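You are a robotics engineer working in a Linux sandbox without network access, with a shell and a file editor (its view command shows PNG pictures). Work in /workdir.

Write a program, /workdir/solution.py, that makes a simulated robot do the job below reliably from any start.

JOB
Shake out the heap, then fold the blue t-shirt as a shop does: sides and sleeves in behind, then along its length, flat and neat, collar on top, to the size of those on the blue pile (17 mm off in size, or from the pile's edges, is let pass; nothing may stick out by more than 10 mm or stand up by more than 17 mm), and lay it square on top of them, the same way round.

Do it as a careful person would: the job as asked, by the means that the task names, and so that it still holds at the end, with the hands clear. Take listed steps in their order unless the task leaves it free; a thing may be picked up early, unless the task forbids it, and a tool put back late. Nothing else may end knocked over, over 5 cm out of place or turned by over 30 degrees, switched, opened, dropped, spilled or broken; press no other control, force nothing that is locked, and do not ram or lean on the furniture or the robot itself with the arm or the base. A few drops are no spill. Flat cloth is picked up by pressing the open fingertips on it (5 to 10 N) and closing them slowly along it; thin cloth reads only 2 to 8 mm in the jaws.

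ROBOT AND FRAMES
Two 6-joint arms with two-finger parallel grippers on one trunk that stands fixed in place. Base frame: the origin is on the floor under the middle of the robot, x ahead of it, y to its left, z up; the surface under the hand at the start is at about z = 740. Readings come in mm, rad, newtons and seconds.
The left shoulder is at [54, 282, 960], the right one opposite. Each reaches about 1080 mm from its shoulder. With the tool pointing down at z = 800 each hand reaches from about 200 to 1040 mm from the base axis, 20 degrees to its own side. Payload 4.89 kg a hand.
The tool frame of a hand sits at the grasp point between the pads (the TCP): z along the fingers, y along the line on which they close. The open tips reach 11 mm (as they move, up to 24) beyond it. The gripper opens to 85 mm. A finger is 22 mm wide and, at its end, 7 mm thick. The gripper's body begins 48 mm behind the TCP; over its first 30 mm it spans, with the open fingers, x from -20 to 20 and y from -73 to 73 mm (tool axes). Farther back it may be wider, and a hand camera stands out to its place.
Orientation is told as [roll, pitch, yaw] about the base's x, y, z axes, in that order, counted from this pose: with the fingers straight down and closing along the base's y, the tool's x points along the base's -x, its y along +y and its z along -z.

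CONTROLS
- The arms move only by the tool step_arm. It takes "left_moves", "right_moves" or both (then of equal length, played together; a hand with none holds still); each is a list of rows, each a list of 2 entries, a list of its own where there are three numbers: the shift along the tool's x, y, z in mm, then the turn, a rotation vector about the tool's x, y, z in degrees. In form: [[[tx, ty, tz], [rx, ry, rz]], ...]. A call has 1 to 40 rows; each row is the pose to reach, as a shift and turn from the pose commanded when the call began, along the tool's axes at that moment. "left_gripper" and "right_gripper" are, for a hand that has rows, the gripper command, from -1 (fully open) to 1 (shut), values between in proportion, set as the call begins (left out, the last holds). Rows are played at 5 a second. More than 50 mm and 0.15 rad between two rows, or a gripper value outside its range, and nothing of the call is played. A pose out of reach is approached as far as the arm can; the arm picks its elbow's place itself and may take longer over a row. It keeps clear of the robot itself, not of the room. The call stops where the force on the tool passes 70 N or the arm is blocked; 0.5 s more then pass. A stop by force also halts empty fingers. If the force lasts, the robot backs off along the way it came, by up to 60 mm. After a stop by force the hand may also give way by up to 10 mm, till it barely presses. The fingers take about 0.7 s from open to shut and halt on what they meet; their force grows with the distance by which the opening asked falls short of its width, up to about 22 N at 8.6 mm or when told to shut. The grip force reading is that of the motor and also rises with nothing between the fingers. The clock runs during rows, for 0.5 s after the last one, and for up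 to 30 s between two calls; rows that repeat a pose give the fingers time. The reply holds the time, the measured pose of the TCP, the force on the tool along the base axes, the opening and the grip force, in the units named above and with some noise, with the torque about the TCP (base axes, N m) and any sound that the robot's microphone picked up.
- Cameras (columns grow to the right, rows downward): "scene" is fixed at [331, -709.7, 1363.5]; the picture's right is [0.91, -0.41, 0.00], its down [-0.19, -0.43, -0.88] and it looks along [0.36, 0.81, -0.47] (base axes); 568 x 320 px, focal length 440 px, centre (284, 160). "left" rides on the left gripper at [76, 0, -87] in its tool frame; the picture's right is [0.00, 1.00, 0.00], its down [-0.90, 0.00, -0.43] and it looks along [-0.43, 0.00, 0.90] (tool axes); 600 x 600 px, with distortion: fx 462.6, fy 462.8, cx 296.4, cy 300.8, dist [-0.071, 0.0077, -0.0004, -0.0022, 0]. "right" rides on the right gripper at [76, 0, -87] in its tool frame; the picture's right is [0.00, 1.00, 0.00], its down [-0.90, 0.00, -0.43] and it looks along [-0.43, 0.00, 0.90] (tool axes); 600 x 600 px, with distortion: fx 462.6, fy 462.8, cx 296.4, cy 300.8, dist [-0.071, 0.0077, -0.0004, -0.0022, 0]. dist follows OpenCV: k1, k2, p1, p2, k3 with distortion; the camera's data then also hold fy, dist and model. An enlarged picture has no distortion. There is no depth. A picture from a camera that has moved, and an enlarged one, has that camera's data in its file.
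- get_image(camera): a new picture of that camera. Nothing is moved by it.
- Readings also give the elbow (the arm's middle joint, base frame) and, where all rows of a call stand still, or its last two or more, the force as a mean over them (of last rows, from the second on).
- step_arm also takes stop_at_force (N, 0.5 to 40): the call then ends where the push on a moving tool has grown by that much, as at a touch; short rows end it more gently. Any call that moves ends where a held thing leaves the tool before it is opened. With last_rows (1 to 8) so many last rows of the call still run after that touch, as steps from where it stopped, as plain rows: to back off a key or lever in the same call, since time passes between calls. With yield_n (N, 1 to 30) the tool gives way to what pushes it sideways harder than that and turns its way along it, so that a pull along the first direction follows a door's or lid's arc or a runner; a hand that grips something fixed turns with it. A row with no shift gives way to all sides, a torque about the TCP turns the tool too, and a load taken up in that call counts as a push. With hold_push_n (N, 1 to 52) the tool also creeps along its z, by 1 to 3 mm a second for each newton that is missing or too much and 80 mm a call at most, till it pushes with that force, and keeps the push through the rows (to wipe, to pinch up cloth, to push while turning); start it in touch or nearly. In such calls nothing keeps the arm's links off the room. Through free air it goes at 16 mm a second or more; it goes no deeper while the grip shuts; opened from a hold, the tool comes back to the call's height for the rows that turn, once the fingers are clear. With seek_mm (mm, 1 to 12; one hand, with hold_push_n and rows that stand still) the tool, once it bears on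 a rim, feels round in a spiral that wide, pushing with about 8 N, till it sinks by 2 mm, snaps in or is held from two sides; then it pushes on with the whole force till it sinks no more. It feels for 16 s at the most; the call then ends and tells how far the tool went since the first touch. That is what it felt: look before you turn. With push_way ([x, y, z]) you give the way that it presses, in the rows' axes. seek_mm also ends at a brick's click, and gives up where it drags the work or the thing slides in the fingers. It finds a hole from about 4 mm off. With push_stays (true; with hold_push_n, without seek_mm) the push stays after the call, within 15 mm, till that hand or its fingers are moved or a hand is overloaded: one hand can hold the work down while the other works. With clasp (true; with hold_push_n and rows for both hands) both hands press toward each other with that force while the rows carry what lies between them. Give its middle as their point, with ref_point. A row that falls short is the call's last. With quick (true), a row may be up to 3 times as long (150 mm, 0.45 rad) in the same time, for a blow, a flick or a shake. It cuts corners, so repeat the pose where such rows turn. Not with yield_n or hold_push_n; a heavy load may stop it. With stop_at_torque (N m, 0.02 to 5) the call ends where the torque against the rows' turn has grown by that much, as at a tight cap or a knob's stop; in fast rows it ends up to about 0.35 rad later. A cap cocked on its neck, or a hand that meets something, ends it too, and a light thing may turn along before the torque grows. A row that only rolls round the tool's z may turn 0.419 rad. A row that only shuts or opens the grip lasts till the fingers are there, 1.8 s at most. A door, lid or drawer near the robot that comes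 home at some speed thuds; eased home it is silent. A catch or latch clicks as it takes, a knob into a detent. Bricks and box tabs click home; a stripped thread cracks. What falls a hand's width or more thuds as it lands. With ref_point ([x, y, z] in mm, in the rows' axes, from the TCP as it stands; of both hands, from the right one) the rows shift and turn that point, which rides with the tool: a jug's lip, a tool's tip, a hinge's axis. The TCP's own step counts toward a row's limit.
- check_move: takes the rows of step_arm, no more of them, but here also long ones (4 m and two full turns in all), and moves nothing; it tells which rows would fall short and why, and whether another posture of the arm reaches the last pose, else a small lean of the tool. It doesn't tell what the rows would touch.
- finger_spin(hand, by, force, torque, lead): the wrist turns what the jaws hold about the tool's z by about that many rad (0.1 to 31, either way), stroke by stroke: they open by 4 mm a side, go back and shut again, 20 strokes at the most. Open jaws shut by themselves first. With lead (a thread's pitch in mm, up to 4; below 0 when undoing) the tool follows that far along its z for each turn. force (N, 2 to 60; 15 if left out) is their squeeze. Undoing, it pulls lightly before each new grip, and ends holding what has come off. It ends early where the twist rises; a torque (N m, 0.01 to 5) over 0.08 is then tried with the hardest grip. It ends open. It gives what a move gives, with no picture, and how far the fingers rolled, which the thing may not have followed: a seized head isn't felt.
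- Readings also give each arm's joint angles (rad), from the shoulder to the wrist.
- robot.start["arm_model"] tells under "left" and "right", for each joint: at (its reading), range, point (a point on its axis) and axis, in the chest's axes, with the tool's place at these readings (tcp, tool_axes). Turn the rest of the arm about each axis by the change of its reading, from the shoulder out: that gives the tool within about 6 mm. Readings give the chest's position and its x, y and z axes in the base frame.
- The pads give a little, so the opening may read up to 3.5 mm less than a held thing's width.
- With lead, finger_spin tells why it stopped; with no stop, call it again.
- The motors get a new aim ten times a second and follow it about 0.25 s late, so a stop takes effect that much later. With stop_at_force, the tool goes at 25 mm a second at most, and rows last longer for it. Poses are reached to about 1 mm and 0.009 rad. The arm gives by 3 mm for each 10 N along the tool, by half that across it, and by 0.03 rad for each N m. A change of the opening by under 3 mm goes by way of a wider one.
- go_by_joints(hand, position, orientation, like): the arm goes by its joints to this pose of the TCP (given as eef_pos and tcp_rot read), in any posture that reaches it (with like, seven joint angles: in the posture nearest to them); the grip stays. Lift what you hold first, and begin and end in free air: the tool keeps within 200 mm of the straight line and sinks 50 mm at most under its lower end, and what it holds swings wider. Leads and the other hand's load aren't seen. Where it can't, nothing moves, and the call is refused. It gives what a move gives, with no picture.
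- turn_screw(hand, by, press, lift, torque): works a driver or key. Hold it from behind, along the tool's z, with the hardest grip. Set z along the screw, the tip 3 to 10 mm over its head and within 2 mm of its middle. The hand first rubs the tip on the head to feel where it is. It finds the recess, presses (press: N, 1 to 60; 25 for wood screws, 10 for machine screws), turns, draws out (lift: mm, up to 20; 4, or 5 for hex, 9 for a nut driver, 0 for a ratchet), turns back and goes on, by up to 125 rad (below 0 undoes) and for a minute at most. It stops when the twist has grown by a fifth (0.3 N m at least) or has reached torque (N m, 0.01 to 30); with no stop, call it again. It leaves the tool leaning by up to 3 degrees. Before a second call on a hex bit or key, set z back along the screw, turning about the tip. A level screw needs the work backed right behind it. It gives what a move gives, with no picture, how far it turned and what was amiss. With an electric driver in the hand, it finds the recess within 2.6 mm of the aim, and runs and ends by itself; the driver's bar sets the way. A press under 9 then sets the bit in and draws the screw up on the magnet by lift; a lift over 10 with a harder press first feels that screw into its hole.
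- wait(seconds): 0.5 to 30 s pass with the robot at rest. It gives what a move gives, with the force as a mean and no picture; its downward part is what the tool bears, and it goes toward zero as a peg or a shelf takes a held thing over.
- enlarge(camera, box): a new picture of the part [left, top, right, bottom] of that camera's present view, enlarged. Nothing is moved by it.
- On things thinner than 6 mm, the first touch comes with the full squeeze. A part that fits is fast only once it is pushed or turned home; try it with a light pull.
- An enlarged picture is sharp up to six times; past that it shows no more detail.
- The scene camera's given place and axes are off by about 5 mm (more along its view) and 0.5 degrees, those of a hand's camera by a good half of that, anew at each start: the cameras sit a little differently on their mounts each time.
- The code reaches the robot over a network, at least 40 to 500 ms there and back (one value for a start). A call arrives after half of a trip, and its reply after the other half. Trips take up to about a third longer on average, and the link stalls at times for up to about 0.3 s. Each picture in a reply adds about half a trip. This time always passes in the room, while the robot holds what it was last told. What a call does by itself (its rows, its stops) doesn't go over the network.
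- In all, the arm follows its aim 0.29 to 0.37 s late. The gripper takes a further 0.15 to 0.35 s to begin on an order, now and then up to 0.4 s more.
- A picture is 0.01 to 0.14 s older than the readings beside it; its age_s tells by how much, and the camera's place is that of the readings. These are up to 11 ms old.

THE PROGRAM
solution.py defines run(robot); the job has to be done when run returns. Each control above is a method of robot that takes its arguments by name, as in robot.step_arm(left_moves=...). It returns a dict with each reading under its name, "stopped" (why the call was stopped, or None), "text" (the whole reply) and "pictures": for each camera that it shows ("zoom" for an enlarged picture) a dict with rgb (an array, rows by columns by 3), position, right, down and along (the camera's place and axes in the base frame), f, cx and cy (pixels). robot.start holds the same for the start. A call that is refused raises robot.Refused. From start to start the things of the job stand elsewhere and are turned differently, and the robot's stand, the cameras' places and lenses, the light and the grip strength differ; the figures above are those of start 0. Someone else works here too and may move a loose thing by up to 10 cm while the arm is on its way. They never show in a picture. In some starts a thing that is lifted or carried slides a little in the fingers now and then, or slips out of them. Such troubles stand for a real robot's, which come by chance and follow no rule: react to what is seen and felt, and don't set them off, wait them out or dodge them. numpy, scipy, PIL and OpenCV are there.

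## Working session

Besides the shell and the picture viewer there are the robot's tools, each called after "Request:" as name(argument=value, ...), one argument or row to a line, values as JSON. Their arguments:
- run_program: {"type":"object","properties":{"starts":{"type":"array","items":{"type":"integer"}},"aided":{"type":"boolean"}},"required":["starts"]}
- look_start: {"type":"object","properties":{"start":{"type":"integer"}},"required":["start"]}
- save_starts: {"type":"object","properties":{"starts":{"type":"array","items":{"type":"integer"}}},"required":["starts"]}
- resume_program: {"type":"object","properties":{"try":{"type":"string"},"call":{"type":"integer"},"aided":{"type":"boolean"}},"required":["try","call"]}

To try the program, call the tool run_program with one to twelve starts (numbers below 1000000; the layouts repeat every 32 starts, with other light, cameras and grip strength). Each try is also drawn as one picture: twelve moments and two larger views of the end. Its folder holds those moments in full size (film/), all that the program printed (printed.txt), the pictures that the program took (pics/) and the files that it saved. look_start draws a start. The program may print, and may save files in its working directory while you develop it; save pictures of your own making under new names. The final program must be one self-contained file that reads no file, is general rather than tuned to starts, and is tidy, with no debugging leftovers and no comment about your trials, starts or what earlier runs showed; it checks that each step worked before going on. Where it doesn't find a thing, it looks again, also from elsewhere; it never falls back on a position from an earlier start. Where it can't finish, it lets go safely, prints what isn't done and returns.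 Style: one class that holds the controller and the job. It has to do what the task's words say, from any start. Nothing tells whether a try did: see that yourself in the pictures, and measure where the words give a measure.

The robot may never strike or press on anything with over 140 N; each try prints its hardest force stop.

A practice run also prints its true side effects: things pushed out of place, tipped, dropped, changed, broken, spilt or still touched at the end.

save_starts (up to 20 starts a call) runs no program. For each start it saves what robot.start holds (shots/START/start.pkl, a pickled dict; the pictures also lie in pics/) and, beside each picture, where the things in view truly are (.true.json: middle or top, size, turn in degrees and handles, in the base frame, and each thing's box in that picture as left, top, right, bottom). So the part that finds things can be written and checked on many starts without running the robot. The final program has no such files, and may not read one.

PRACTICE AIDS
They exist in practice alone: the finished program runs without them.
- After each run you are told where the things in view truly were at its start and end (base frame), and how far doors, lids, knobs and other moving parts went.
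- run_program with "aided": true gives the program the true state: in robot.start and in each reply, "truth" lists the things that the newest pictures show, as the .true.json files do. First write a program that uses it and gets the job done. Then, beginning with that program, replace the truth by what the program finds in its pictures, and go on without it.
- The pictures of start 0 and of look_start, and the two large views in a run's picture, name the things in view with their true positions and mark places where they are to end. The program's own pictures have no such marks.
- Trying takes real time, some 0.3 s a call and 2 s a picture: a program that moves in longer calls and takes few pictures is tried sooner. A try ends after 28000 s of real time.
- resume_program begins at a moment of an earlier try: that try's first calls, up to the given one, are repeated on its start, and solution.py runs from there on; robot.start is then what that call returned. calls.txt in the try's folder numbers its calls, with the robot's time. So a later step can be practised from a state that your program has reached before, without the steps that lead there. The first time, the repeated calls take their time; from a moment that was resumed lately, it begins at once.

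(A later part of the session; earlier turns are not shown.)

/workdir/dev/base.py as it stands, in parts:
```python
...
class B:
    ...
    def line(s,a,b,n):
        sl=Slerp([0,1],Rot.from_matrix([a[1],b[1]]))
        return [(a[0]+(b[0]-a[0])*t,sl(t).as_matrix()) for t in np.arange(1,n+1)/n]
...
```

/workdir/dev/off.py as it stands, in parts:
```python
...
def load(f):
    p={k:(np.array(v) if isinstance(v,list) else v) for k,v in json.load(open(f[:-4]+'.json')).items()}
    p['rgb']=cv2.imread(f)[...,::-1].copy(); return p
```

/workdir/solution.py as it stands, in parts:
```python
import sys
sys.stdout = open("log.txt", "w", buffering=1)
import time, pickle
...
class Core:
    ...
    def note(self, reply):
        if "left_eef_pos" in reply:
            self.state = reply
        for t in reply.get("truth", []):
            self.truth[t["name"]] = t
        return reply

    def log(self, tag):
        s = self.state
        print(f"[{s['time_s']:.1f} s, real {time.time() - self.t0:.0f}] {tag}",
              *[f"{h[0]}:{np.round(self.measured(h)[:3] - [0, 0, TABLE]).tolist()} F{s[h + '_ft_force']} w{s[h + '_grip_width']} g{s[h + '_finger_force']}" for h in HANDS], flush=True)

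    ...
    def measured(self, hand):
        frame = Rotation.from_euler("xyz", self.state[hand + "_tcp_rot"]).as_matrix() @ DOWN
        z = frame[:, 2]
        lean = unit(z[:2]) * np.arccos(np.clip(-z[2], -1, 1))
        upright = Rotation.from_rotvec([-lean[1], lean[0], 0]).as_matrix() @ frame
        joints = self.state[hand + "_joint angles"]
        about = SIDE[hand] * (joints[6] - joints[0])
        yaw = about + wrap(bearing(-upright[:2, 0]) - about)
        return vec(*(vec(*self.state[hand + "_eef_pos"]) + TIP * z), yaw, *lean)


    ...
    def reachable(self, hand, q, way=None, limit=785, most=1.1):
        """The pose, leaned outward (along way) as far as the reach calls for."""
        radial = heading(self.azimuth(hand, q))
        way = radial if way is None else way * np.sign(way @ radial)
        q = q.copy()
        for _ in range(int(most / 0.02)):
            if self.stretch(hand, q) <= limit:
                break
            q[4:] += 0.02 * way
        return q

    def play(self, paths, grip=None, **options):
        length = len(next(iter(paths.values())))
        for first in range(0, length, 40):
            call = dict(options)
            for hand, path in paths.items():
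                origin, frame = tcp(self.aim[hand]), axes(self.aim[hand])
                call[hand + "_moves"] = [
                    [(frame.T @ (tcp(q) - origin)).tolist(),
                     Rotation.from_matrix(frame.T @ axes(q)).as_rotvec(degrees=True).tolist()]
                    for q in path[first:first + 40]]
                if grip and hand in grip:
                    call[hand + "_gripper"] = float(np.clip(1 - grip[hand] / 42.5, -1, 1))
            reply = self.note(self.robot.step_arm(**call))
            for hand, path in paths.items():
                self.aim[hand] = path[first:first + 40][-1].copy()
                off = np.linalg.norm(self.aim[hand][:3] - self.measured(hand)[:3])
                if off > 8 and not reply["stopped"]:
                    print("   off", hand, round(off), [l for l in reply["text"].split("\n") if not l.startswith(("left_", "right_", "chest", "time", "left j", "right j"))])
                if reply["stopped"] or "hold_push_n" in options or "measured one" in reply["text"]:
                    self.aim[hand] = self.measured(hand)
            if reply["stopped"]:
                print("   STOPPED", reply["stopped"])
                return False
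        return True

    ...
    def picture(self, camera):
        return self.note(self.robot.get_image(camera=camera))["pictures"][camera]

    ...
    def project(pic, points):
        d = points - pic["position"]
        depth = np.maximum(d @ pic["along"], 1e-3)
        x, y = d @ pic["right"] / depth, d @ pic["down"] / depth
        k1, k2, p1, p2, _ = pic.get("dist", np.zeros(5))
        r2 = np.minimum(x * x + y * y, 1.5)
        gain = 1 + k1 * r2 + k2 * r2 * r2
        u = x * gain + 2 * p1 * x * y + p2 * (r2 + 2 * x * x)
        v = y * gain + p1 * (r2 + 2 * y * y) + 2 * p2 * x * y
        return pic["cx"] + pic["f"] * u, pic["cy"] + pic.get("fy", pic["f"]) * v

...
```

View /workdir/view/a.png

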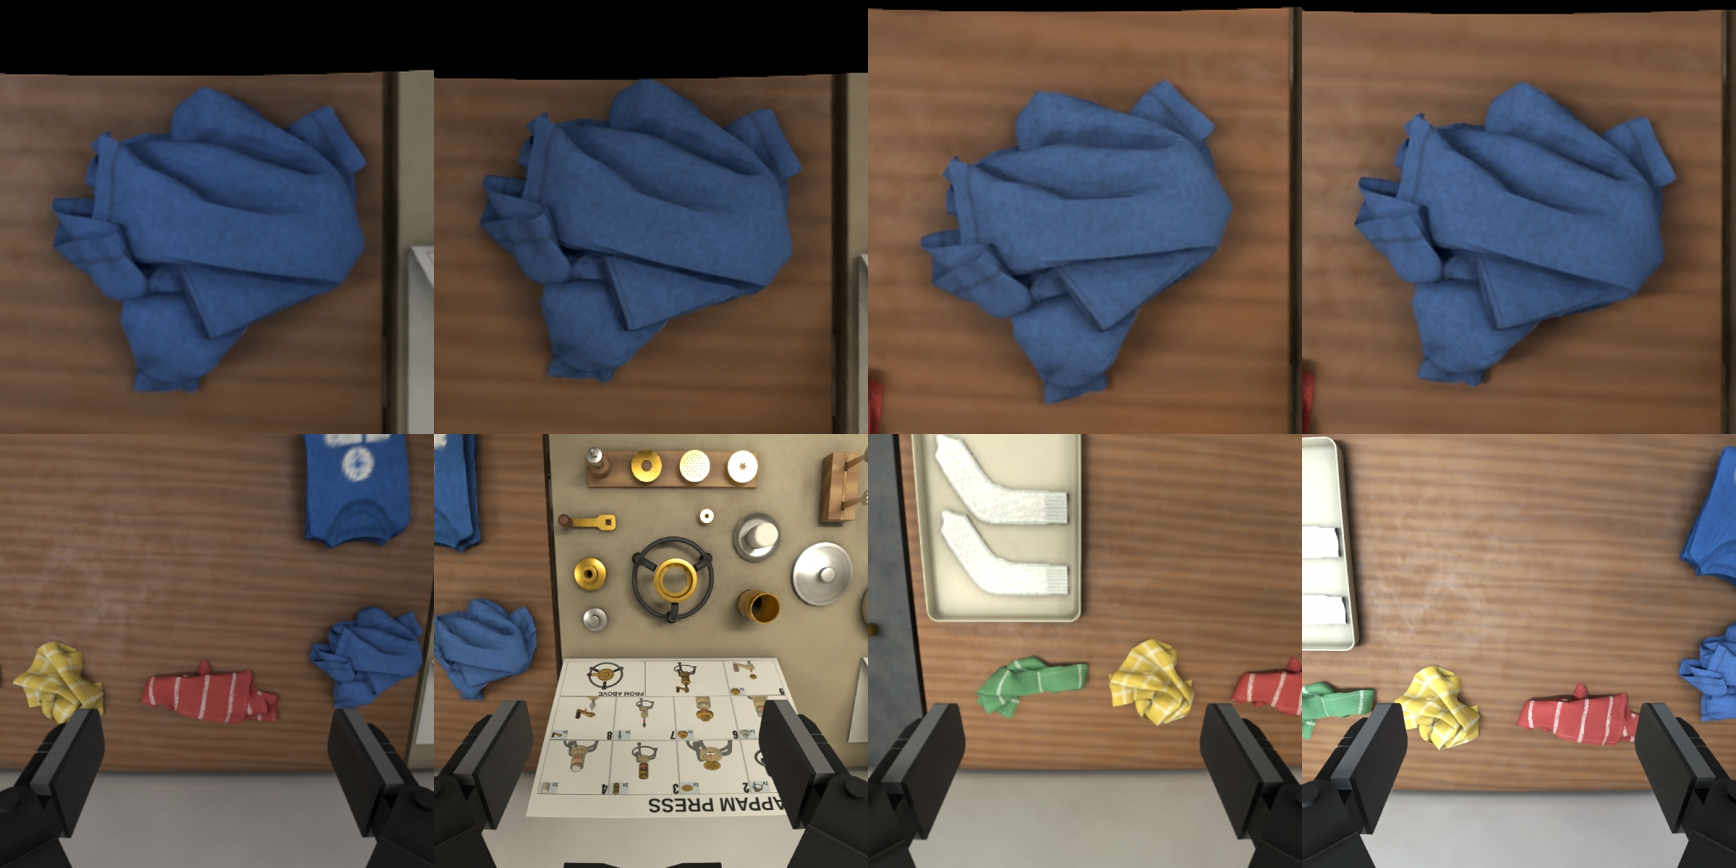

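```bash
cd /workdir; cat > dev/main.py <<'E'
"""Shake out a t-shirt, fold it as a shop does and lay it on the pile.

Lengths are in mm, angles in rad. A hand's pose is [x, y, z, yaw, lean x, lean y]: the place of
the fingertips, the turn about the vertical, and the way and angle by which the tips point off it.
A frame is (origin, axis) on the table; the shirt's runs from the middle of the hem to the neck.
"""
import cv2
import numpy as np
from scipy.spatial import cKDTree
from scipy.spatial.transform import Rotation

HANDS = ("left", "right")
SIDE = {"left": 1.0, "right": -1.0}
DOWN = np.diag([-1.0, 1.0, -1.0])
UP = np.array([0.0, 0.0, 1.0, 0.0, 0.0, 0.0])
TIP = 24.0
TABLE = 740.0
MAP_ORIGIN, MAP_SHAPE = np.array([100.0, -1100.0]), (1000, 1900)

LENGTH, HALF_BODY = 425.0, 161.0
BODY = [(0, 0), (0, HALF_BODY), (235, HALF_BODY)]
SLEEVE = [(250, HALF_BODY), (238, 182), (310, 238), (368, 180), (381, HALF_BODY)]
YOKE = [(394, 130), (LENGTH, 56), (415, 28), (413, 0)]
PACKET_LENGTH, PACKET_WIDTH = 221.0, 181.0
PILE_HEIGHT = 41.0
LOGO_TO_MIDDLE = 19.0


def vec(*values):
    return np.array(values, float)


def unit(v):
    return np.asarray(v, float) / max(np.linalg.norm(v), 1e-9)


def heading(angle):
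    return vec(np.cos(angle), np.sin(angle))


def bearing(v):
    return float(np.arctan2(v[1], v[0]))


def wrap(angle):
    return (angle + np.pi) % (2 * np.pi) - np.pi


def normal(v):
    return vec(-v[1], v[0])


def to_table(frame, points):
    return frame[0] + np.asarray(points, float) @ np.array([frame[1], normal(frame[1])])


def to_frame(frame, points):
    return (points - frame[0]) @ np.array([frame[1], normal(frame[1])]).T


def mirrored(half):
    return np.vstack([np.array(half, float), np.array(half, float)[::-1] * (1, -1)])


def dotted(corners, gap=8.0):
    corners = np.array(corners, float)
    return np.vstack([np.linspace(a, b, int(np.linalg.norm(b - a) / gap) + 1, endpoint=False)
                      for a, b in zip(corners, corners[1:])] + [corners[-1:]])


def disc(radius):
    return cv2.getStructuringElement(cv2.MORPH_ELLIPSE, (2 * radius + 1, 2 * radius + 1))


def cells(points):
    return np.round(np.asarray(points) - MAP_ORIGIN).astype(np.int32)


def sample(grid, points):
    index = np.clip(cells(points), 0, np.array(MAP_SHAPE) - 1)
    return grid[index[..., 0], index[..., 1]]


def region(points):
    return cv2.fillPoly(np.zeros(MAP_SHAPE, np.uint8), [np.ascontiguousarray(cells(points)[:, ::-1])], 1) > 0


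def outlines(mask, least):
    mask = cv2.morphologyEx(mask.astype(np.uint8), cv2.MORPH_OPEN, disc(1))
    found = sorted(cv2.findContours(mask, cv2.RETR_EXTERNAL, cv2.CHAIN_APPROX_NONE)[0], key=cv2.contourArea)
    return [c[:, 0, ::-1] + MAP_ORIGIN for c in found[::-1] if cv2.contourArea(c) > least]


def pose(xy, height, yaw=0.0, lean=(0.0, 0.0)):
    return vec(xy[0], xy[1], TABLE + height, yaw, lean[0], lean[1])


def shifted(q, xy=(0.0, 0.0), height=0.0):
    return q + vec(xy[0], xy[1], height, 0, 0, 0)


def axes(q):
    return (Rotation.from_rotvec([q[5], -q[4], 0]) * Rotation.from_rotvec([0, 0, q[3]])).as_matrix() @ DOWN


def tcp(q):
    return q[:3] - TIP * axes(q)[:, 2]


class ShirtFolder:
    def __init__(self, robot):
        self.robot = robot
        self.state = robot.start
        self.base = {h: vec(*robot.start["chest position"]) + robot.start["arm_model"][h]["point"][0]
                     if "arm_model" in robot.start else vec(60, 420 * SIDE[h], 960) for h in HANDS}
        self.aim = {h: self.measured(h) for h in HANDS}
        self.random = np.random.default_rng(0)
        self.wood = self.pile = self.room = None
        self.spots = {}
        self.seen_at = None

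    # ---------------------------------------------------------------- arms

    def measured(self, hand):
        frame = Rotation.from_euler("xyz", self.state[hand + "_tcp_rot"]).as_matrix() @ DOWN
        z = frame[:, 2]
        lean = unit(z[:2]) * np.arccos(np.clip(-z[2], -1, 1))
        upright = Rotation.from_rotvec([-lean[1], lean[0], 0]).as_matrix() @ frame
        joints = self.state[hand + "_joint angles"]
        about = SIDE[hand] * (joints[6] - joints[0])
        yaw = about + wrap(bearing(-upright[:2, 0]) - about)
        return vec(*(vec(*self.state[hand + "_eef_pos"]) + TIP * z), yaw, *lean)

    def azimuth(self, hand, xy):
        """Direction of the arm's plane when its wrist is over that point."""
        d = vec(*xy[:2]) - self.base[hand][:2]
        return bearing(d) + SIDE[hand] * np.arcsin(min(1.0, 134 / np.linalg.norm(d)))

    def stretch(self, hand, q):
        """Distance from shoulder to wrist in this pose; the arm is straight at 817."""
        z = axes(q)[:, 2]
        wrist = q[:3] - (242 + TIP) * z
        out = heading(self.azimuth(hand, wrist))
        wrist = wrist - self.base[hand] - 100 * unit(np.cross(z, vec(*normal(out), 0)))
        return float(np.hypot(wrist[:2] @ out, wrist[2]))

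    def reachable(self, hand, q, way=None, limit=785, most=1.2):
        """The pose, leaned outward (along way) as far as the reach calls for."""
        radial = unit(q[:2] - self.base[hand][:2])
        way = radial if way is None else way * np.sign(way @ radial)
        q = q.copy()
        while self.stretch(hand, q) > limit and np.linalg.norm(q[4:]) < most:
            q[4:] += 0.02 * way
        return q

    def play(self, paths, grip=None, **options):
        """Plays rows of poses; False where the arms did not get through."""
        for first in range(0, len(next(iter(paths.values()))), 40):
            call = dict(options)
            for hand, path in paths.items():
                origin, frame = tcp(self.aim[hand]), axes(self.aim[hand])
                call[hand + "_moves"] = [[(frame.T @ (tcp(q) - origin)).tolist(),
                                          Rotation.from_matrix(frame.T @ axes(q)).as_rotvec(degrees=True).tolist()]
                                         for q in path[first:first + 40]]
                if grip is not None:
                    call[hand + "_gripper"] = float(np.clip(1 - grip / 42.5, -1, 1))
            self.state = self.robot.step_arm(**call)
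            goal = {h: path[first:first + 40][-1].copy() for h, path in paths.items()}
            pressing = "hold_push_n" in options
            short = not pressing and any(np.linalg.norm(goal[h][:3] - self.measured(h)[:3]) > 15 for h in paths)
            short = short or bool(self.state["stopped"])
            for hand in paths:
                self.aim[hand] = self.measured(hand) if short or pressing or "measured one" in self.state["text"] else goal[hand]
            self.heard(short)  #DBG
            if short:
                return False
        return True

    def between(self, ways, step):
        """Rows from the present aims through the waypoints, for all hands in step."""
        paths = {h: [self.aim[h]] for h in ways}
        for i, pace in enumerate(np.broadcast_to(step, len(next(iter(ways.values()))))):
            legs = {h: (paths[h][-1], ways[h][i]) for h in ways}
            rows = max(max(np.linalg.norm(tcp(b) - tcp(a)) / pace, (abs(b[3] - a[3]) + np.linalg.norm(b[4:] - a[4:])) / 0.14)
                       for a, b in legs.values())
            for hand, (a, b) in legs.items():
                paths[hand] += list(np.linspace(a, b, max(1, int(np.ceil(rows - 1e-6))) + 1)[1:])
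        return {h: path[1:] for h, path in paths.items()}

    def move(self, stages, step=46.0, grip=None, rest=0, **options):
        """stages: one {hand: pose} after the other."""
        paths = self.between({h: [stage[h] for stage in stages] for h in stages[0]}, step)
        paths = self.between({h: [self.reachable(h, q, limit=803) for q in path] for h, path in paths.items()}, 48.0)
        return self.play({h: path + path[-1:] * rest for h, path in paths.items()}, grip, **options)

    def stay(self, hands, rows, grip=None, **options):
        return self.play({h: [self.aim[h]] * rows for h in hands}, grip, **options)

    def offset(self, hands, xy=(0.0, 0.0), height=0.0):
        return {h: shifted(self.aim[h], xy, height) for h in hands}

    def holding(self, hands=HANDS):
        return [h for h in hands if 0.8 < self.state[h + "_grip_width"] < 25]

    def parked(self, hand):
        return pose((430, 500 * SIDE[hand]), 400)

    def grasp_pose(self, hand, xy, closing, prefer, height=0.0, lean=(0.0, 0.0)):
        """Fingertips on that point, closing along that line, with the camera clear of the table."""
        closing = unit(closing)
        options = []
        for turns in range(-3, 3):
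            q = self.reachable(hand, pose(xy, height, bearing(closing) + np.pi * (turns + 0.5), lean), normal(closing), 795, 0.8)
            q[2] += 11 * np.sin(np.linalg.norm(q[4:]))
            camera_height = q[2] - TABLE + (axes(q) @ vec(100, 0, -99))[2]
            if abs(q[3] - self.azimuth(hand, xy)) < 2.8 and self.stretch(hand, q) < 803:
                options.append((abs(q[3] - prefer) + 10 * (camera_height < 45), q))
        return min(options, key=lambda option: option[0])[1] if options else None

    def nearest_hand(self, *points):
        return min(HANDS, key=lambda h: max(np.linalg.norm(p - self.base[h][:2]) for p in points))

    # ---------------------------------------------------------------- eyes

    @staticmethod
    def project(pic, points):
        d = points - np.float32(pic["position"])
        depth = np.maximum(d @ np.float32(pic["along"]), 1e-3)
        x, y = d @ np.float32(pic["right"]) / depth, d @ np.float32(pic["down"]) / depth
        k1, k2, p1, p2, _ = map(float, pic.get("dist", np.zeros(5)))
        r2 = np.minimum(x * x + y * y, 1.5)
        gain = 1 + k1 * r2 + k2 * r2 * r2
        u = x * gain + 2 * p1 * x * y + p2 * (r2 + 2 * x * x)
        v = y * gain + p1 * (r2 + 2 * y * y) + 2 * p2 * x * y
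        return np.float32(pic["cx"] + pic["f"] * u), np.float32(pic["cy"] + pic.get("fy", pic["f"]) * v)

    def top_view(self, pic, height, fingers_open=True):
        """The picture on the plane at that height, a millimetre a cell; black where it shows nothing."""
        x, y = np.indices(MAP_SHAPE, np.float32) + np.float32(MAP_ORIGIN)[:, None, None]
        u, v = self.project(pic, np.stack([x, y, np.full_like(x, TABLE + height)], -1))
        clear = np.ones(pic["rgb"].shape[:2], np.uint8)
        finger = np.array([(0, 460), (84, 366), (150, 366), (162, 440), (125, 600), (0, 600)])
        cv2.fillPoly(clear, [finger, finger * (-1, 1) + (596, 0)], 0)
        clear[350:] *= fingers_open
        clear[[0, -1]] = clear[:, [0, -1]] = 0
        return cv2.remap(np.maximum(pic["rgb"], 1), u, v, cv2.INTER_LINEAR) * cv2.remap(clear, u, v, cv2.INTER_NEAREST)[..., None]

    @staticmethod
    def is_blue(view):
        r, g, b = np.moveaxis(view.astype(np.float32), -1, 0)
        return (b > 1.15 * r + 3) & (b > 1.04 * g)

    @staticmethod
    def tint(view):
        r, g, b = np.moveaxis(np.log(cv2.blur(view, (3, 3)).astype(np.float32) + 4), -1, 0)
        return np.stack([r - g, g - b], -1)

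    def is_wood(self, view):
        redder, yellower = np.moveaxis(self.tint(view) - self.wood, -1, 0)
        return (np.abs(redder + yellower) < 0.42) & (np.abs(redder - yellower) < 0.17) & (view[..., 0] > 0)

    def is_print(self, view, inside):
        """The white of the print, within a stretch of blue cloth."""
        red = view[..., 0].astype(np.float32)
        inside = cv2.erode(inside.astype(np.uint8), disc(5)) > 0
        return inside & (red > 1.45 * np.median(red[inside]) + 35) if inside.any() else inside

    def view_pose(self, hand, xy, distance):
        """Camera over the point; from aslant where the arm does not reach so far."""
        ray, lean = vec(-0.23, 0, 0.973), vec(-0.23, 0)
        for _ in range(60):
            q = pose(xy, 0, 0, lean)
            q[:3] -= axes(q) @ (distance * ray + vec(76, 0, -87 - TIP))
            if self.stretch(hand, q) < 785:
                break
            lean = lean + 0.02 * unit(vec(*xy) - self.base[hand][:2])
        return q

    def picture(self, hand):
        return self.robot.get_image(camera=hand)["pictures"][hand]

    def look(self, xy, distance, hand=None):
        hand = hand or self.nearest_hand(vec(*xy) - (0, 150))
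        goal = {h: self.view_pose(h, xy, distance) if h == hand else self.parked(h) for h in HANDS}
        if not self.move([goal], grip=85, rest=1):
            self.move([self.offset(HANDS, height=40), {h: self.parked(h) for h in HANDS}, goal], grip=85, rest=1)
        return self.picture(hand)

    def pile_in(self, view):
        """Frames (middle, toward the collar) of the folded, printed shirts in a top view."""
        found = []
        for outline in outlines(self.is_blue(view), 20000):
            white = cv2.morphologyEx(self.is_print(view, region(outline)).astype(np.uint8), cv2.MORPH_CLOSE, disc(1))
            points = np.argwhere(white) + MAP_ORIGIN
            if len(points) < 3000:
                continue
            ring = disc(27).astype(np.float32) - 0.6 * np.pad(disc(27) * 0, 0)
            cover = cv2.filter2D(white.astype(np.float32), -1, ring / ring.sum())
            logo = vec(*np.unravel_index(cover.argmax(), MAP_SHAPE)) + MAP_ORIGIN
            for _ in range(3):
                logo = points[np.linalg.norm(points - logo, axis=1) < 30].mean(0)
            reach = np.linalg.norm(points - logo, axis=1)
            words = points[(reach > 31) & (reach < 95)]
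            if len(words) < 1500:
                continue
            across = np.linalg.eigh(np.cov(words.T))[1][:, 0]
            axis = across * np.sign(across @ (logo - words.mean(0)))
            frame = (logo + LOGO_TO_MIDDLE * axis, axis)
            rim = dotted(mirrored([(-135, 0), (-135, 115), (135, 115), (135, 0)]))
            if sample(self.is_blue(view), to_table(frame, rim)).mean() < 0.45:
                found.append(frame)
        return found

    def pile_cover(self, pic, height, margin):
        """What the pile hides of the plane at that height."""
        corners = to_table(self.pile, mirrored([(-112 - margin, 93 + margin), (122 + margin, 93 + margin)]))
        eye = vec(*pic["position"])
        cast = eye[:2] + (corners - eye[:2]) * (eye[2] - TABLE - height) / (eye[2] - TABLE - PILE_HEIGHT)
        return region(cv2.convexHull(np.float32(np.vstack([corners, cast])))[:, 0])

    def survey(self, spots=((490, 250), (490, -400))):
        """Finds the pile, the shirt and the free part of the table."""
        self.move([{h: self.view_pose(h, xy, 720) for h, xy in zip(HANDS, spots)}], grip=85, rest=1)
        pics = [self.picture(h) for h in HANDS]
        piles = [(np.linalg.norm(frame[0] - pic["position"][:2]), frame)
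                 for pic in pics for frame in self.pile_in(self.top_view(pic, PILE_HEIGHT - 3))]
        if not piles:
            return False
        self.pile = min(piles, key=lambda pile: pile[0])[1]
        views = [self.top_view(pic, 4) for pic in pics]
        around = to_table(self.pile, dotted(mirrored([(-140, 0), (-140, 135), (160, 135), (160, 0)]), 3))
        self.wood = np.median(np.vstack([sample(self.tint(view), around)[sample(view[..., 0], around) > 0] for view in views]), 0)
        free, cloth = np.zeros(MAP_SHAPE, bool), np.zeros(MAP_SHAPE, bool)
        for pic, view in zip(pics, views):
            blue = self.is_blue(view) & ~self.pile_cover(pic, 4, 8)
            free |= self.is_wood(view) | blue
            cloth |= blue
        free = cv2.morphologyEx(cv2.morphologyEx(free.astype(np.uint8), cv2.MORPH_CLOSE, disc(3)), cv2.MORPH_OPEN, disc(12))
        free[region(to_table(self.pile, mirrored([(-112, 95), (122, 95)])))] = 0
        parts = cv2.connectedComponents(free)[1]
        free = np.uint8(parts == np.bincount(parts[parts > 0]).argmax())
        self.room = cv2.distanceTransform(free, cv2.DIST_L2, 5) - cv2.distanceTransform(1 - free, cv2.DIST_L2, 5)
        shirts = [o for o in outlines(cloth, 4000) if sample(self.room, o).max() > -60]
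        self.seen_at = shirts[0].mean(0) if shirts else None
        self.plan()
        self.show_survey(views, free)  #DBG
        return True

    def find_shirt(self, distance=650, height=4):
        """Top view and outline of the whole shirt."""
        for attempt in range(6):
            if self.seen_at is None:
                self.find_pile()
                continue
            pic = self.look(self.seen_at, distance)
            view = self.top_view(pic, height)
            on_pile = sample(view, to_table(self.pile, dotted(mirrored([(-85, 0), (-85, 70), (75, 70), (75, 0)]))))
            if self.is_wood(on_pile[None]).mean() > 0.15 and attempt < 3:
                self.find_pile()
                continue
            found = [o for o in outlines(self.is_blue(view) & ~self.pile_cover(pic, height, 6), 6000) if sample(self.room, o).max() > -60]
            if not found:
                self.seen_at = None
                continue
            outline = found[0]
            unseen = cv2.dilate(np.uint8(view[..., 0] == 0), disc(3))
            self.seen_at = (outline.min(0) + outline.max(0)) / 2
            self.show_view(view, outline)  #DBG
            if sample(unseen, outline).sum() < 15 or attempt > 2:
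                return view, outline
            distance = min(distance + 90, 760)
        raise RuntimeError("the shirt is not to be seen on the table")

    def find_pile(self):
        for spots in (((490, 250), (490, -400)), ((560, 450), (560, -100)), ((640, 50), (600, -600))):
            if self.survey(spots):
                return
        raise RuntimeError("the blue pile is not to be seen")

    # ---------------------------------------------------------------- where to lay the shirt

    def best_frame(self, shape, holds, about):
        """The frame in which the shape lies clear of all things and the hands reach their holds (u, v, reach)."""
        origins = np.argwhere(self.room[::8, ::8] > -12) * 8 + MAP_ORIGIN
        best = (-np.inf, None)
        for angle in np.radians(np.arange(-36, 37, 3)):
            turned = (vec(0, 0), heading(about + angle))
            clear = sample(self.room, origins[:, None] + to_table(turned, dotted(shape, 30))).min(1)
            score = 3 * np.minimum(clear, 10) + 0.3 * np.minimum(clear, 35) - 12 * abs(angle)
            for u, v, reach in holds:
                ends = sorted(to_table(turned, [(u, v), (u, -v)]), key=lambda p: -p[1])
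                for hand, end in zip(HANDS, ends):
                    far = np.linalg.norm(origins + end - self.base[hand][:2], axis=1)
                    score -= (np.maximum(far - reach, 0) / 45) ** 2 + (np.maximum(280 - far, 0) / 15) ** 2
            if score.max() > best[0]:
                best = (score.max(), (origins[score.argmax()], turned[1]))
        return best[1]

    def plan(self):
        shirt = mirrored([(-22, 0), (-22, HALF_BODY)] + SLEEVE + [(405, 90), (405, 0)])
        holds = [(0, 147, 880), (-20, 160, 760), (380, 160, 880), (5, 70, 880), (395, 70, 880)]
        self.spots = {"collar near": self.best_frame(shirt, holds, np.pi),
                      "collar far": self.best_frame(shirt, holds, 0.0),
                      "open": self.best_frame(mirrored([(0, 0), (0, 190), (260, 245), (385, 245), (385, 0)]),
                                              [(0, 230, 760), (350, 230, 880)], 0.0)}

    # ---------------------------------------------------------------- the shirt's shape

    @staticmethod
    def settle(tree, frame, model):
        """Moves the frame till the model's points lie on the outline; gives their distances too."""
        for within in np.geomspace(40, 6, 25):
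            points = to_table(frame, model)
            gaps, index = tree.query(points)
            weight = 1 / (1 + (gaps / within) ** 2) ** 2
            here, there = np.average(points, 0, weight), np.average(tree.data[index], 0, weight)
            a, b = points - here, tree.data[index] - there
            angle = np.arctan2(weight @ (a[:, 0] * b[:, 1] - a[:, 1] * b[:, 0]), weight @ (a * b).sum(1))
            frame = (to_table((there, heading(angle)), frame[0] - here), heading(bearing(frame[1]) + angle))
        return frame, tree.query(to_table(frame, model))[0]

    def recognise(self, outline):
        """("flat", frame) for a shirt lying open, ("hem", frame) if just its hem end does, else (None, None)."""
        tree, inside = cKDTree(outline), region(outline)
        hem_end = dotted(mirrored([(0, 0), (0, HALF_BODY), (110, HALF_BODY)])[[2, 1, 4, 3]])
        sides = np.vstack([dotted(BODY[1:]), dotted(BODY[1:]) * (1, -1)])
        hem, yoke = dotted([(0, -150), (0, 150)]), dotted(mirrored(YOKE))
        corners = cv2.approxPolyDP(np.float32(outline), 9, True)[:, 0].astype(float)
        flats, hems = [(0, None)], [(0, None)]
        for skip in (1, 2, 3):
            for a, b in zip(corners, np.roll(corners, -skip, 0)):
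                if not 150 < np.linalg.norm(b - a) < 350:
                    continue
                axis = normal(unit(b - a))
                axis *= np.sign(axis @ (outline.mean(0) - a))
                cut = to_table((a, axis), dotted([(60, -400), (60, 400)], 2))
                cut = cut[sample(inside, cut)]
                if len(cut) < 130:
                    continue
                frame, gaps = self.settle(tree, (cut.mean(0) - 60 * axis, axis), hem_end)
                hems.append(((gaps < 9).mean(), frame))
                frame, gaps = self.settle(tree, frame, np.vstack([sides, hem, yoke]))
                flats.append((min((gaps[:len(sides)] < 10).mean(), (gaps[-len(yoke):] < 14).mean() + 0.15,
                                  (gaps[len(sides):-len(yoke)] < 35).mean()), frame))
        flat, hem = max(flats, key=lambda f: f[0]), max(hems, key=lambda f: f[0])
        self.note("fit", flat[0], hem[0])  #DBG
        return ("flat", flat[1]) if flat[0] > 0.75 else ("hem", hem[1]) if hem[0] > 0.78 else (None, None)

    @staticmethod
    def edge(outline, frame, v, upper, band=8):
        """How far along the frame the outline begins (or, if upper, ends) on the line at v."""
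        u, side = to_frame(frame, outline).T
        u = u[np.abs(side - v) < band]
        if not len(u):
            return np.nan
        return np.median(u[u > u.max() - band * 2]) if upper else np.median(u[u < u.min() + band * 2])

    def flaws(self, outline, frame):
        """Share of the poorer sleeve that does not lie open, and by how much the hem is out of line."""
        inside = region(outline)
        sleeves = [inside[region(to_table(frame, np.array(SLEEVE) * (1, side)))].mean() for side in (1, -1)]
        hem = [self.edge(outline, frame, v, False) for v in range(-145, 146, 29)]
        self.note("sleeves", *sleeves, "hem", np.round(hem))  #DBG
        return 1 - min(sleeves), np.nan_to_num(np.abs(hem), nan=99).max()

    @staticmethod
    def tips(outline):
        """Corners that stick out: (place to pinch, way into the cloth, sharpness)."""
        inside = np.argwhere(region(outline)[::2, ::2]) * 2 + MAP_ORIGIN
        points = outline[::3]
        near = cKDTree(inside).query_ball_point(points, 32)
        sharp = 0.5 - np.array([len(n) for n in near]) * 4 / (np.pi * 32 ** 2)
        found = []
        for i in np.argsort(-sharp):
            if sharp[i] > 0.08 and all(np.linalg.norm(points[i] - tip[0]) > 45 for tip in found):
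                inward = unit(inside[near[i]].mean(0) - points[i])
                found.append((points[i] + 14 * inward, inward, sharp[i]))
        return found

    # ---------------------------------------------------------------- handling cloth

    def still_there(self, hand, view):
        """Whether what lies under the hovering hand is as it was in that top view."""
        now = self.top_view(self.picture(hand), 4, fingers_open=False)
        near = region(self.aim[hand][:2] + [50 * heading(a) for a in np.arange(0, 6.2, 0.4)])
        changed = self.is_blue(view) & self.is_wood(now)
        self.note("changed", hand, changed[near].mean(), (self.is_blue(now) & self.is_wood(view))[near].mean())  #DBG
        return changed[near].mean() < 0.16 and (self.is_blue(now) & self.is_wood(view))[near].mean() < 0.35

    def pinch(self, targets, view, opening=36.0):
        """Presses the open fingertips on the cloth and shuts them; lets go again unless every hand holds."""
        if any(q is None for q in targets.values()):
            return False
        hands = list(targets)
        above = {h: shifted(targets[h], height=130) if h in targets else self.parked(h) for h in HANDS}
        if not self.move([above], grip=opening, rest=1) or not all(self.still_there(h, view) for h in hands):
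            return False
        if self.move([{h: shifted(q, height=z) for h, q in targets.items()} for z in (30, 4)], step=[46, 16]):
            for _ in range(4):
                self.stay(hands, 2, hold_push_n=6)
                if all(self.state[h + "_ft_force"][2] > 2.5 for h in hands):
                    break
            self.stay(hands, 1, grip=0, hold_push_n=6)
            self.log("pinched")  #DBG
            if len(self.holding(hands)) == len(hands):
                return True
        self.release(hands, opening)
        return False

    def release(self, hands, opening=36.0):
        self.stay(hands, 1, grip=opening)
        self.move([self.offset(hands, height=30), self.offset(hands, height=100)], step=[20, 46])

    def carry(self, stages, **options):
        """A move with cloth in the jaws; False if it was cut short or the cloth was lost."""
        return self.move(stages, grip=0, **options) and len(self.holding(stages[0])) == len(stages[0])

    def shake(self, hands):
        low, high = self.offset(hands, height=-45), self.offset(hands, height=20)
        rows = {h: [high[h], low[h], high[h], low[h], self.aim[h], self.aim[h]] for h in hands}
        return self.play(rows, 0, quick=True) and len(self.holding(hands)) == len(hands)

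    def abreast(self, middle, way, half, height, lean=0.0):
        """Both hands side by side across that way, the jaws closing along it."""
        across = normal(way) * np.sign(way[0])
        poses = {}
        for hand in HANDS:
            xy, yaw = middle + SIDE[hand] * half * across, bearing(across) - np.pi / 2
            yaw = min((yaw + turn for turn in (-np.pi / 2, np.pi / 2)),
                      key=lambda a: abs(a - self.aim[hand][3]) + 10 * (abs(a - self.azimuth(hand, xy)) > 2.9))
            poses[hand] = self.reachable(hand, pose(xy, height, yaw, -SIDE[hand] * lean * across))
        return poses

    def span(self):
        return float(np.linalg.norm(self.aim["left"][:2] - self.aim["right"][:2]))

    def hoist(self, hands, middle, height):
        """Lifts the cloth off the table, moving in over its middle so that it is not dragged."""
        inward = middle - np.mean([self.aim[h][:2] for h in hands], 0)
        return [{h: self.reachable(h, q) for h, q in self.offset(hands, inward * share, height * rise).items()}
                for share, rise in ((0.35, 0.35), (0.9, 0.85))]

    def drape(self, end, way, hang):
        """Lays the cloth that hangs from both hands flat behind them, the hands ending at end."""
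        half = self.span() / 2
        stages = [self.abreast(end - way * (hang + 35), way, half, hang + 8)]
        for share, slack in ((0.05, 22), (0.3, 28), (0.6, 26), (0.88, 14)):
            stages.append(self.abreast(end - way * (hang * (1 - share) - slack + 10), way, half, hang * (1 - share) + slack - 15))
        if not self.carry(stages + [self.abreast(end, way, half, 10)], step=[46, 30, 40, 46, 46, 25]):
            return False
        self.log("laid")  #DBG
        self.release(HANDS)
        self.seen_at = end - way * hang / 2
        return True

    def put_down(self):
        """Lays whatever the hands still hold in a line over the free table, and opens them."""
        frame = self.spots["open"]
        held = self.holding()
        self.log("put down")  #DBG
        self.seen_at = to_table(frame, (190, 0))
        if len(held) == 2:
            half = self.span() / 2
            self.move([self.abreast(to_table(frame, (u, 0)), frame[1], half, z) for u, z in ((100, 300), (330, 15))], grip=0)
        elif held:
            hand, other = held[0], HANDS[held[0] == "left"]
            start, end = to_table(frame, [(200, -SIDE[hand] * 190), (200, SIDE[hand] * 215)])
            yaw = self.aim[hand][3]
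            top = self.reachable(hand, shifted(self.aim[hand], height=TABLE + 540 - self.aim[hand][2]))
            self.move([{other: shifted(self.aim[other], height=60)}], grip=50)
            aside = shifted(self.parked(other), (0, 200 * SIDE[other]))
            self.move([{hand: top, other: aside}])
            self.carry([{hand: self.reachable(hand, pose(start, 540, yaw))}])
            self.shake([hand])
            self.carry([{hand: self.reachable(hand, q)} for q in (pose(start, 490, yaw), pose(end, 25, yaw))])
        self.release(held or HANDS, 50)

    # ---------------------------------------------------------------- shaking out

    def open_by_tips(self, view, outline, vary):
        """Takes two far corners, draws the cloth taut between them, shakes it and lays it down."""
        tips, pairs = self.tips(outline), []
        for a in tips:
            for b in tips:
                gap = a[0] - b[0]
                if np.linalg.norm(gap) > 160 and gap[1] > 0.45 * np.linalg.norm(gap):
                    pairs.append((min(gap[1], 300) + 500 * (a[2] + b[2]) + vary * self.random.uniform(0, 150), a, b))
        for _, a, b in sorted(pairs, key=lambda pair: -pair[0]):
            outward = bearing(a[0] - b[0]) - np.pi / 2
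            targets = {h: self.grasp_pose(h, tip[0], normal(tip[1]), outward - SIDE[h] * np.pi / 2) for h, tip in zip(HANDS, (a, b))}
            if all(q is not None for q in targets.values()):
                break
        else:
            return self.open_by_one_tip(view, outline)
        if not self.pinch(targets, view, 40):
            return
        frame = self.spots["open"]
        middle, way = to_table(frame, (60, 0)), frame[1]
        half = max(80.0, self.span() / 2 - 20)
        done = self.carry(self.hoist(HANDS, outline.mean(0), 520) + [self.abreast(middle, way, half, 520)])
        for _ in range(2):
            if done:
                self.carry([self.abreast(middle, way, 260, 520)], stop_at_force=3)
                self.log("taut")  #DBG
                done = self.carry([self.abreast(middle, way, max(80.0, self.span() / 2 - 12), 520)]) and self.shake(HANDS)
        if not (done and self.drape(to_table(frame, (355, 0)), way, 335)):
            self.put_down()

    def open_by_one_tip(self, view, outline):
        """Takes one corner, shakes the cloth out from it and lays it in a line."""
        for place, inward, _ in sorted(self.tips(outline), key=lambda tip: -tip[2] - self.random.uniform(0, 0.15)):
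            hand = self.nearest_hand(place, to_table(self.spots["open"], (200, 0)))
            target = self.grasp_pose(hand, place, normal(inward), 0.0)
            if target is not None:
                if self.pinch({hand: target}, view, 40):
                    self.carry(self.hoist([hand], outline.mean(0), 540))
                    self.put_down()
                return
        raise RuntimeError("the shirt lies out of reach")

    def open_by_edge(self, view, outline, frame, places, spot, end, hang):
        """Takes two places of one edge of the shirt, shakes it and lays it anew in the spot."""
        points = sorted(to_table(frame, places), key=lambda p: -p[1])
        across = unit(points[0] - points[1])
        targets = {h: self.grasp_pose(h, p, normal(across), bearing(across) - np.pi / 2 - SIDE[h] * np.pi / 2) for h, p in zip(HANDS, points)}
        if across[1] < 0.35 or any(q is None for q in targets.values()):
            return False
        if self.pinch(targets, view):
            way = spot[1] * np.sign(end - LENGTH / 2)
            end = to_table(spot, (end, 0))
            top = self.abreast(end - way * (hang + 10), way, self.span() / 2 - 2, hang + 60)
            if not (self.carry(self.hoist(HANDS, outline.mean(0), hang + 60) + [top]) and self.shake(HANDS) and self.drape(end, way, hang)):
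                self.put_down()
        return True

    def shoulder(self, outline, frame, side):
        """Where to pinch the shoulder: as far out as its seam lies open."""
        for v in range(self.shoulder_v, 100, -10):
            u = self.edge(outline, frame, side * v, True)
            if u > np.interp(v, (56, 130, 161, 180, 238), (425, 394, 381, 368, 310)) - 22:
                return u - 6, side * v
        return 385, side * 110

    def shake_out(self):
        """Spreads the shirt face down with its sleeves open; gives its view, outline and frame."""
        steps = []
        for _ in range(24):
            view, outline = self.find_shirt(650 if steps else 450)
            state, frame = self.recognise(outline)
            step = None
            if state == "flat":
                face_up = self.is_print(view, region(outline)).sum() > 800
                sleeve, hem = self.flaws(outline, frame)
                patience = steps.count("shoulders")
                clear = sample(self.room, to_table(frame, mirrored(BODY + SLEEVE))).min() > -12
                if not face_up and clear and sleeve < 0.15 + 0.05 * patience and hem < 12 + 2 * patience and abs(frame[1][0]) > 0.7:
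                    return view, outline, frame
                spot = self.spots["collar far" if (frame[1][0] > 0) != face_up else "collar near"]
                places = [self.shoulder(outline, frame, side) for side in (1, -1)]
                level = np.mean([u for u, _ in places])
                if self.open_by_edge(view, outline, frame, places, spot, level, level - 6):
                    step = "shoulders"
            if state and not step and steps[-2:] != ["hem", "hem"]:
                places = [(self.edge(outline, frame, v, False) + 6, v) for v in (145, -145)]
                if np.isfinite(places).all() and self.open_by_edge(view, outline, frame, places, self.spots["collar near"], 6, LENGTH - 12):
                    step = "hem"
            if not step:
                step = "one tip" if steps[-3:] == ["tips"] * 3 else "tips"
                if step == "tips":
                    self.open_by_tips(view, outline, vary=bool(steps))
                else:
                    self.open_by_one_tip(view, outline)
            steps.append(step)
            self.log("step " + step)  #DBG
        raise RuntimeError("the shirt would not lie flat")

    # ---------------------------------------------------------------- folding

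    @staticmethod
    def side_line(outline, frame, side, last=340):
        """v of that side's edge at the hem and at the shoulder."""
        u, v = to_frame(frame, outline).T
        keep = (u > 25) & (u < last) & (side * v > 40)
        return np.polyval(np.polyfit(u[keep], v[keep], 1), (0, 380))

    def fold_side(self, view, outline, frame, side, line):
        """Carries that sleeve's cuff over the fold line at v = line."""
        local = to_frame(frame, outline) * (1, side)
        local = local[(local[:, 0] > 255) & (local[:, 0] < 345)]
        u, v = local[local[:, 1].argmax()] + (-6, -16)
        start, end = to_table(frame, [(u, side * v), (u, 2 * line + side * (14 - v))])
        hand = self.nearest_hand(start, end)
        target = self.grasp_pose(hand, start, end - start, 0.0)
        if not self.pinch({hand: target}, view):
            return False
        rise = 0.35 * np.linalg.norm(end - start)
        arc = [{hand: self.reachable(hand, pose(start + (end - start) * share, rise * up + low, target[3]))}
               for share, up, low in ((0.12, 0.5, 2), (0.4, 1, 4), (0.6, 1, 6), (0.88, 0.45, 14), (1, 0, 14))]
        done = self.carry(arc, step=30, rest=1)
        self.release([hand], 30)
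        return done

    def fold_sides(self, view, outline, frame):
        """Folds both sides and sleeves in; gives the strip's view, outline and frame."""
        if not self.fold_side(view, outline, frame, 1, PACKET_WIDTH / 2):
            return None
        view, outline = self.find_shirt(600, 6)
        first = self.side_line(outline, frame, 1)
        self.note("first side", first)  #DBG
        if not self.fold_side(view, outline, frame, -1, first.mean() - PACKET_WIDTH):
            return None
        view, outline = self.find_shirt(600, 6)
        first, second = (self.side_line(outline, frame, side) for side in (1, -1))
        self.note("sides", first, second, "widths", first - second)  #DBG
        hem, shoulder = to_table(frame, np.stack([(0, 380), (first + second) / 2], 1))
        return view, outline, (hem, unit(shoulder - hem))

    def fold_length(self, view, outline, frame):
        """Carries the hem over to the shoulders with both hands."""
        half = PACKET_WIDTH / 2 - 22
        neck = to_frame(frame, outline)[:, 0].max()
        hems = [self.edge(outline, frame, v, False) for v in (half, -half)]
        points = sorted(to_table(frame, [(u + 6, v) for u, v in zip(hems, (half, -half))]), key=lambda p: -p[1])
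        way = frame[1]
        across = normal(way) * np.sign(way[0])
        targets = {h: self.grasp_pose(h, p, way, bearing(across) - np.pi / 2 - SIDE[h] * np.pi / 2, 2, -0.15 * SIDE[h] * across)
                   for h, p in zip(HANDS, points)}
        if not self.pinch(targets, view, 32):
            return False
        start = np.mean(hems) + 6
        end = 2 * (neck - PACKET_LENGTH) + 16 - np.mean(hems) - 16
        self.note("hem fold", hems, neck, end)  #DBG
        arc = [self.abreast(to_table(frame, (start + (end - start) * share, 0)), way, half, z, 0.15)
               for share, z in ((0.06, 55), (0.3, 145), (0.55, 160), (0.8, 105), (0.96, 45), (1, 24))]
        done = self.carry(arc, step=30, rest=1)
        self.release(HANDS, 24)
        self.seen_at = to_table(frame, (neck - PACKET_LENGTH / 2, 0))
        return done

    def measure_packet(self, outline, frame):
        """Frame from the middle of the fold, with the packet's length and width."""
        local = to_frame(frame, outline)
        fold = np.median([self.edge(outline, frame, v, False) for v in range(-60, 61, 15)])
        frame = (to_table(frame, (fold, 0)), frame[1])
        first, second = (self.side_line(outline, frame, side, 170) for side in (1, -1))
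        near, far = to_table(frame, np.stack([(0, 380), (first + second) / 2], 1))
        frame = (near, unit(far - near))
        local = to_frame(frame, outline)
        return frame, local[:, 0].max(), np.ptp(local[:, 1])

    # ---------------------------------------------------------------- stacking

    def measure_pile(self, hand):
        for _ in range(2):
            piles = self.pile_in(self.top_view(self.look(self.pile[0], 420, hand), PILE_HEIGHT - 3))
            piles = [pile for pile in piles if np.linalg.norm(pile[0] - self.pile[0]) < 40]
            if piles:
                self.pile = piles[0]
                self.note("pile", self.pile[0], np.degrees(bearing(self.pile[1])))  #DBG
                return
            self.find_pile()
        raise RuntimeError("the blue pile is not to be seen")

    def stack(self, frame):
        """Lifts the packet by its fold and draws it over the pile, so that it turns face up."""
        hand = self.nearest_hand(frame[0], to_table(self.pile, (150, 0)))
        self.measure_pile(hand)
        pic = self.look(to_table(frame, (PACKET_LENGTH / 2, 0)), 420, hand)
        view = self.top_view(pic, 12)
        outline = outlines(self.is_blue(view) & ~self.pile_cover(pic, 12, 6), 6000)[0]
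        self.show_view(view, outline)  #DBG
        frame, length, width = self.measure_packet(outline, frame)
        self.note("packet", length, width)  #DBG
        way = -self.pile[1]
        turn = wrap(bearing(way) - bearing(frame[1]))
        choices = []
        for prefer in (-1.6, 1.6):
            q = self.grasp_pose(hand, to_table(frame, (14, 0)), frame[1], prefer + self.azimuth(hand, frame[0]), 10)
            for whole in (-2 * np.pi, 0, 2 * np.pi):
                if q is not None:
                    twist = abs(q[3] + turn + whole - self.azimuth(hand, self.pile[0]))
                    choices.append((max(twist, abs(q[3] - self.azimuth(hand, frame[0]))), q, q[3] + turn + whole))
        _, target, yaw = min(choices, key=lambda choice: choice[0])
        if not self.pinch({hand: target}, view, 50):
            return False

        def over(u, height, tilt=0.0):
            return {hand: self.reachable(hand, pose(to_table(self.pile, (u, 0)), height, yaw, tilt * way))}

        rise = [{hand: self.reachable(hand, pose(to_table(frame, (u, 0)), z, target[3]))} for u, z in ((40, 80), (125, 185), (180, 290))]
        if not self.carry(rise + [over(160, 290), over(150, 225)], step=35, rest=2):
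            return False
        end = 16 - length / 2
        if not self.carry([over(50, 208), over(-15, 165), over(end + 28, 112), over(end, 62)], step=22, rest=1):
            return False
        self.log("on pile")  #DBG
        self.release([hand], 40)
        pic = self.look(self.pile[0], 420, hand)
        self.show_view(self.top_view(pic, PILE_HEIGHT + 14), to_table(self.pile, dotted(mirrored([(-114, 0), (-114, 94), (114, 94), (114, 0)]))))  #DBG
        return True

    # ---------------------------------------------------------------- the job

    def run(self):
        self.find_pile()
        strip = self.fold_sides(*self.shake_out())
        if strip and self.fold_length(*strip):
            self.stack((to_table(strip[2], (LENGTH - PACKET_LENGTH, 0)), strip[2][1]))
        self.move([{h: self.parked(h) for h in HANDS}], grip=85)


def run(robot):
    ShirtFolder(robot).run()
E
cat > dev/debug.py <<'E'


import sys, time, traceback
sys.stdout = open("log.txt", "w", buffering=1)


class Tap:
    """Passes calls on and keeps the newest truth."""
    def __init__(self, robot):
        self._r = robot; self.start = robot.start; self.Refused = robot.Refused; self.truth = {}; self.calls = 0
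        self.keep(robot.start)
    def keep(self, reply):
        for t in reply.get("truth", []) or []:
            self.truth[t["name"] + (str(round(t["centre"][2] / 21)) if t["name"].startswith("folded") else "")] = t
        return reply
    def __getattr__(self, name):
        def call(**k):
            self.calls += 1
            return self.keep(getattr(self._r, name)(**k))
        return call


class Debug(ShirtFolder):
    shoulder_v = 160
    def __init__(self, robot):
        self.t0 = time.time(); self.shots = 0
        super().__init__(Tap(robot))
    def note(self, *a):
        print("   ", *[np.round(x, 2) if isinstance(x, (float, np.floating, np.ndarray, list)) else x for x in a])
    def log(self, tag):
        s = self.state
        print(f"[{s['time_s']:.0f}s r{time.time() - self.t0:.0f} c{self.robot.calls}] {tag}",
              *[f"{h[0]}:{np.round(self.measured(h)[:3] - [0, 0, TABLE]).astype(int).tolist()} L{np.linalg.norm(self.aim[h][4:]):.2f} F{s[h + '_ft_force']} w{s[h + '_grip_width']} g{s[h + '_finger_force']}" for h in HANDS])
    def heard(self, short):
        if short:
            extra = [l for l in self.state["text"].split("\n") if not l.startswith(("left_", "right_", "chest", "time", "left j", "right j", "stops so"))]
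            print("    SHORT c", self.robot.calls, self.state["stopped"], str(extra)[:300] if not self.state["stopped"] else "")
    def shirt(self):
        t = self.robot.truth.get("blue t-shirt")
        if t:
            print("    truth top", t["top_z"] - TABLE, "open", t["lies_open"], "c", t["centre"], "own", np.array(t["own_corners"]).astype(int).tolist(), "neck", t["neck"])
    def show_view(self, view, outline):
        self.shots += 1
        c = cells((outline.min(0) + outline.max(0)) / 2)
        im = cv2.copyMakeBorder(view[..., ::-1], 300, 300, 300, 300, 0)[c[0]:c[0] + 600, c[1]:c[1] + 600].copy()
        if len(outline) < 200:
            for p in cells(outline) - c + 300: im[p[0], p[1]] = (0, 255, 255)
        cv2.imwrite(f"top{self.shots:02d}.png", im)
        print("    view", self.shots, "c", self.robot.calls, "origin", (c - 300 + MAP_ORIGIN).tolist())
        self.shirt()
    def show_survey(self, views, free):
        im = np.where(views[1] > 0, views[1], views[0])[..., ::-1].copy()
        im[free == 0] //= 2
        shirt = mirrored(BODY + SLEEVE + YOKE)
        for k, col in (("collar near", (0, 255, 255)), ("collar far", (0, 255, 0))):
            cv2.polylines(im, [cells(to_table(self.spots[k], shirt))[:, ::-1].copy()], 1, col, 2)
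        cv2.polylines(im, [cells(to_table(self.spots["open"], mirrored([(0, 190), (260, 245), (385, 245)])))[:, ::-1].copy()], 1, (255, 0, 255), 2)
        cv2.polylines(im, [cells(to_table(self.pile, mirrored([(-114, 94), (114, 94), (130, 0)])))[:, ::-1].copy()], 1, (0, 0, 255), 2)
        cv2.imwrite(f"survey{self.shots:02d}.png", im[50:850:2, 200:1800:2])
        self.note("survey pile", self.pile[0], np.degrees(bearing(self.pile[1])), "shirt", self.seen_at, {k: (v[0].tolist(), round(np.degrees(bearing(v[1])))) for k, v in self.spots.items()})
        for k, t in self.robot.truth.items():
            if k.startswith("folded"): self.note("   true", t["centre"], t["yaw"] + 90)


def run(robot):
    job = Debug(robot)
    try:
        main(job)
    except Exception:
        traceback.print_exc(file=sys.stdout)
    job.log("end")
E
cat > dev/m1.py <<'E'
def main(job):
    job.run()
E
cat > dev/build.sh <<'E'
cd /workdir; cat dev/main.py dev/debug.py dev/$1.py > solution.py; python3 -m py_compile solution.py
E
cat > dev/mock.py <<'E'
"""Kinematic stand-in: checks row limits and shows stored top views."""
import sys,os,pickle,json,cv2,numpy as np
from scipy.spatial.transform import Rotation as R
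sys.path.insert(0,'/workdir/dev'); from off import load
DOWN=np.diag([-1.,1,-1])
class Refused(Exception): pass
class Mock:
    Refused=Refused
    def __init__(s,world):
        s.start=pickle.load(open('/workdir/shots/9/start.pkl','rb')); s.st=dict(s.start); s.world=world; s.t=0; s.rel=0
        s.P={h:np.array(s.start[h+'_eef_pos'],float) for h in('left','right')}; s.F={h:DOWN.copy() for h in s.P}; s.yaw={h:0. for h in s.P}
    def step_arm(s,**k):
        st=dict(s.st); st['stopped']=None; st['text']=''; rel=False
        for h in s.P:
            if h+'_moves' not in k: continue
            rows=k[h+'_moves']; assert 1<=len(rows)<=40
            p0,F0=s.P[h].copy(),s.F[h].copy(); lim=3 if k.get('quick') else 1
            if 'stop_at_force' in k: rows=rows[:max(1,len(rows)-1)]
            for t,r in rows:
                p=p0+F0@np.array(t); F=F0@R.from_rotvec(r,degrees=True).as_matrix()
                d=R.from_matrix(F@s.F[h].T).as_rotvec()
                assert np.linalg.norm(p-s.P[h])<=50*lim and np.linalg.norm(d)<=.15*lim,(h,np.linalg.norm(p-s.P[h]),d)
                s.yaw[h]+=d[2]; s.P[h],s.F[h]=p,F
            st[h+'_eef_pos']=s.P[h].tolist(); st[h+'_tcp_rot']=R.from_matrix(s.F[h]@DOWN.T).as_euler('xyz').tolist()
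            st[h+'_joint angles']=[0]*6+[s.yaw[h]*(1 if h=='left' else -1)]
            st[h+'_ft_force']=[0,0,6 if 'hold_push_n' in k else 0]
            if h+'_gripper' in k:
                w=max(3,(1-k[h+'_gripper'])*42.5)
                if st[h+'_grip_width']<5<w: rel=True
                st[h+'_grip_width']=w
        s.rel+=rel; s.t+=.2*len(rows)+.8; st['time_s']=s.t
        if 'stop_at_force' in k: st['stopped']='touch'
        s.st=st; return st
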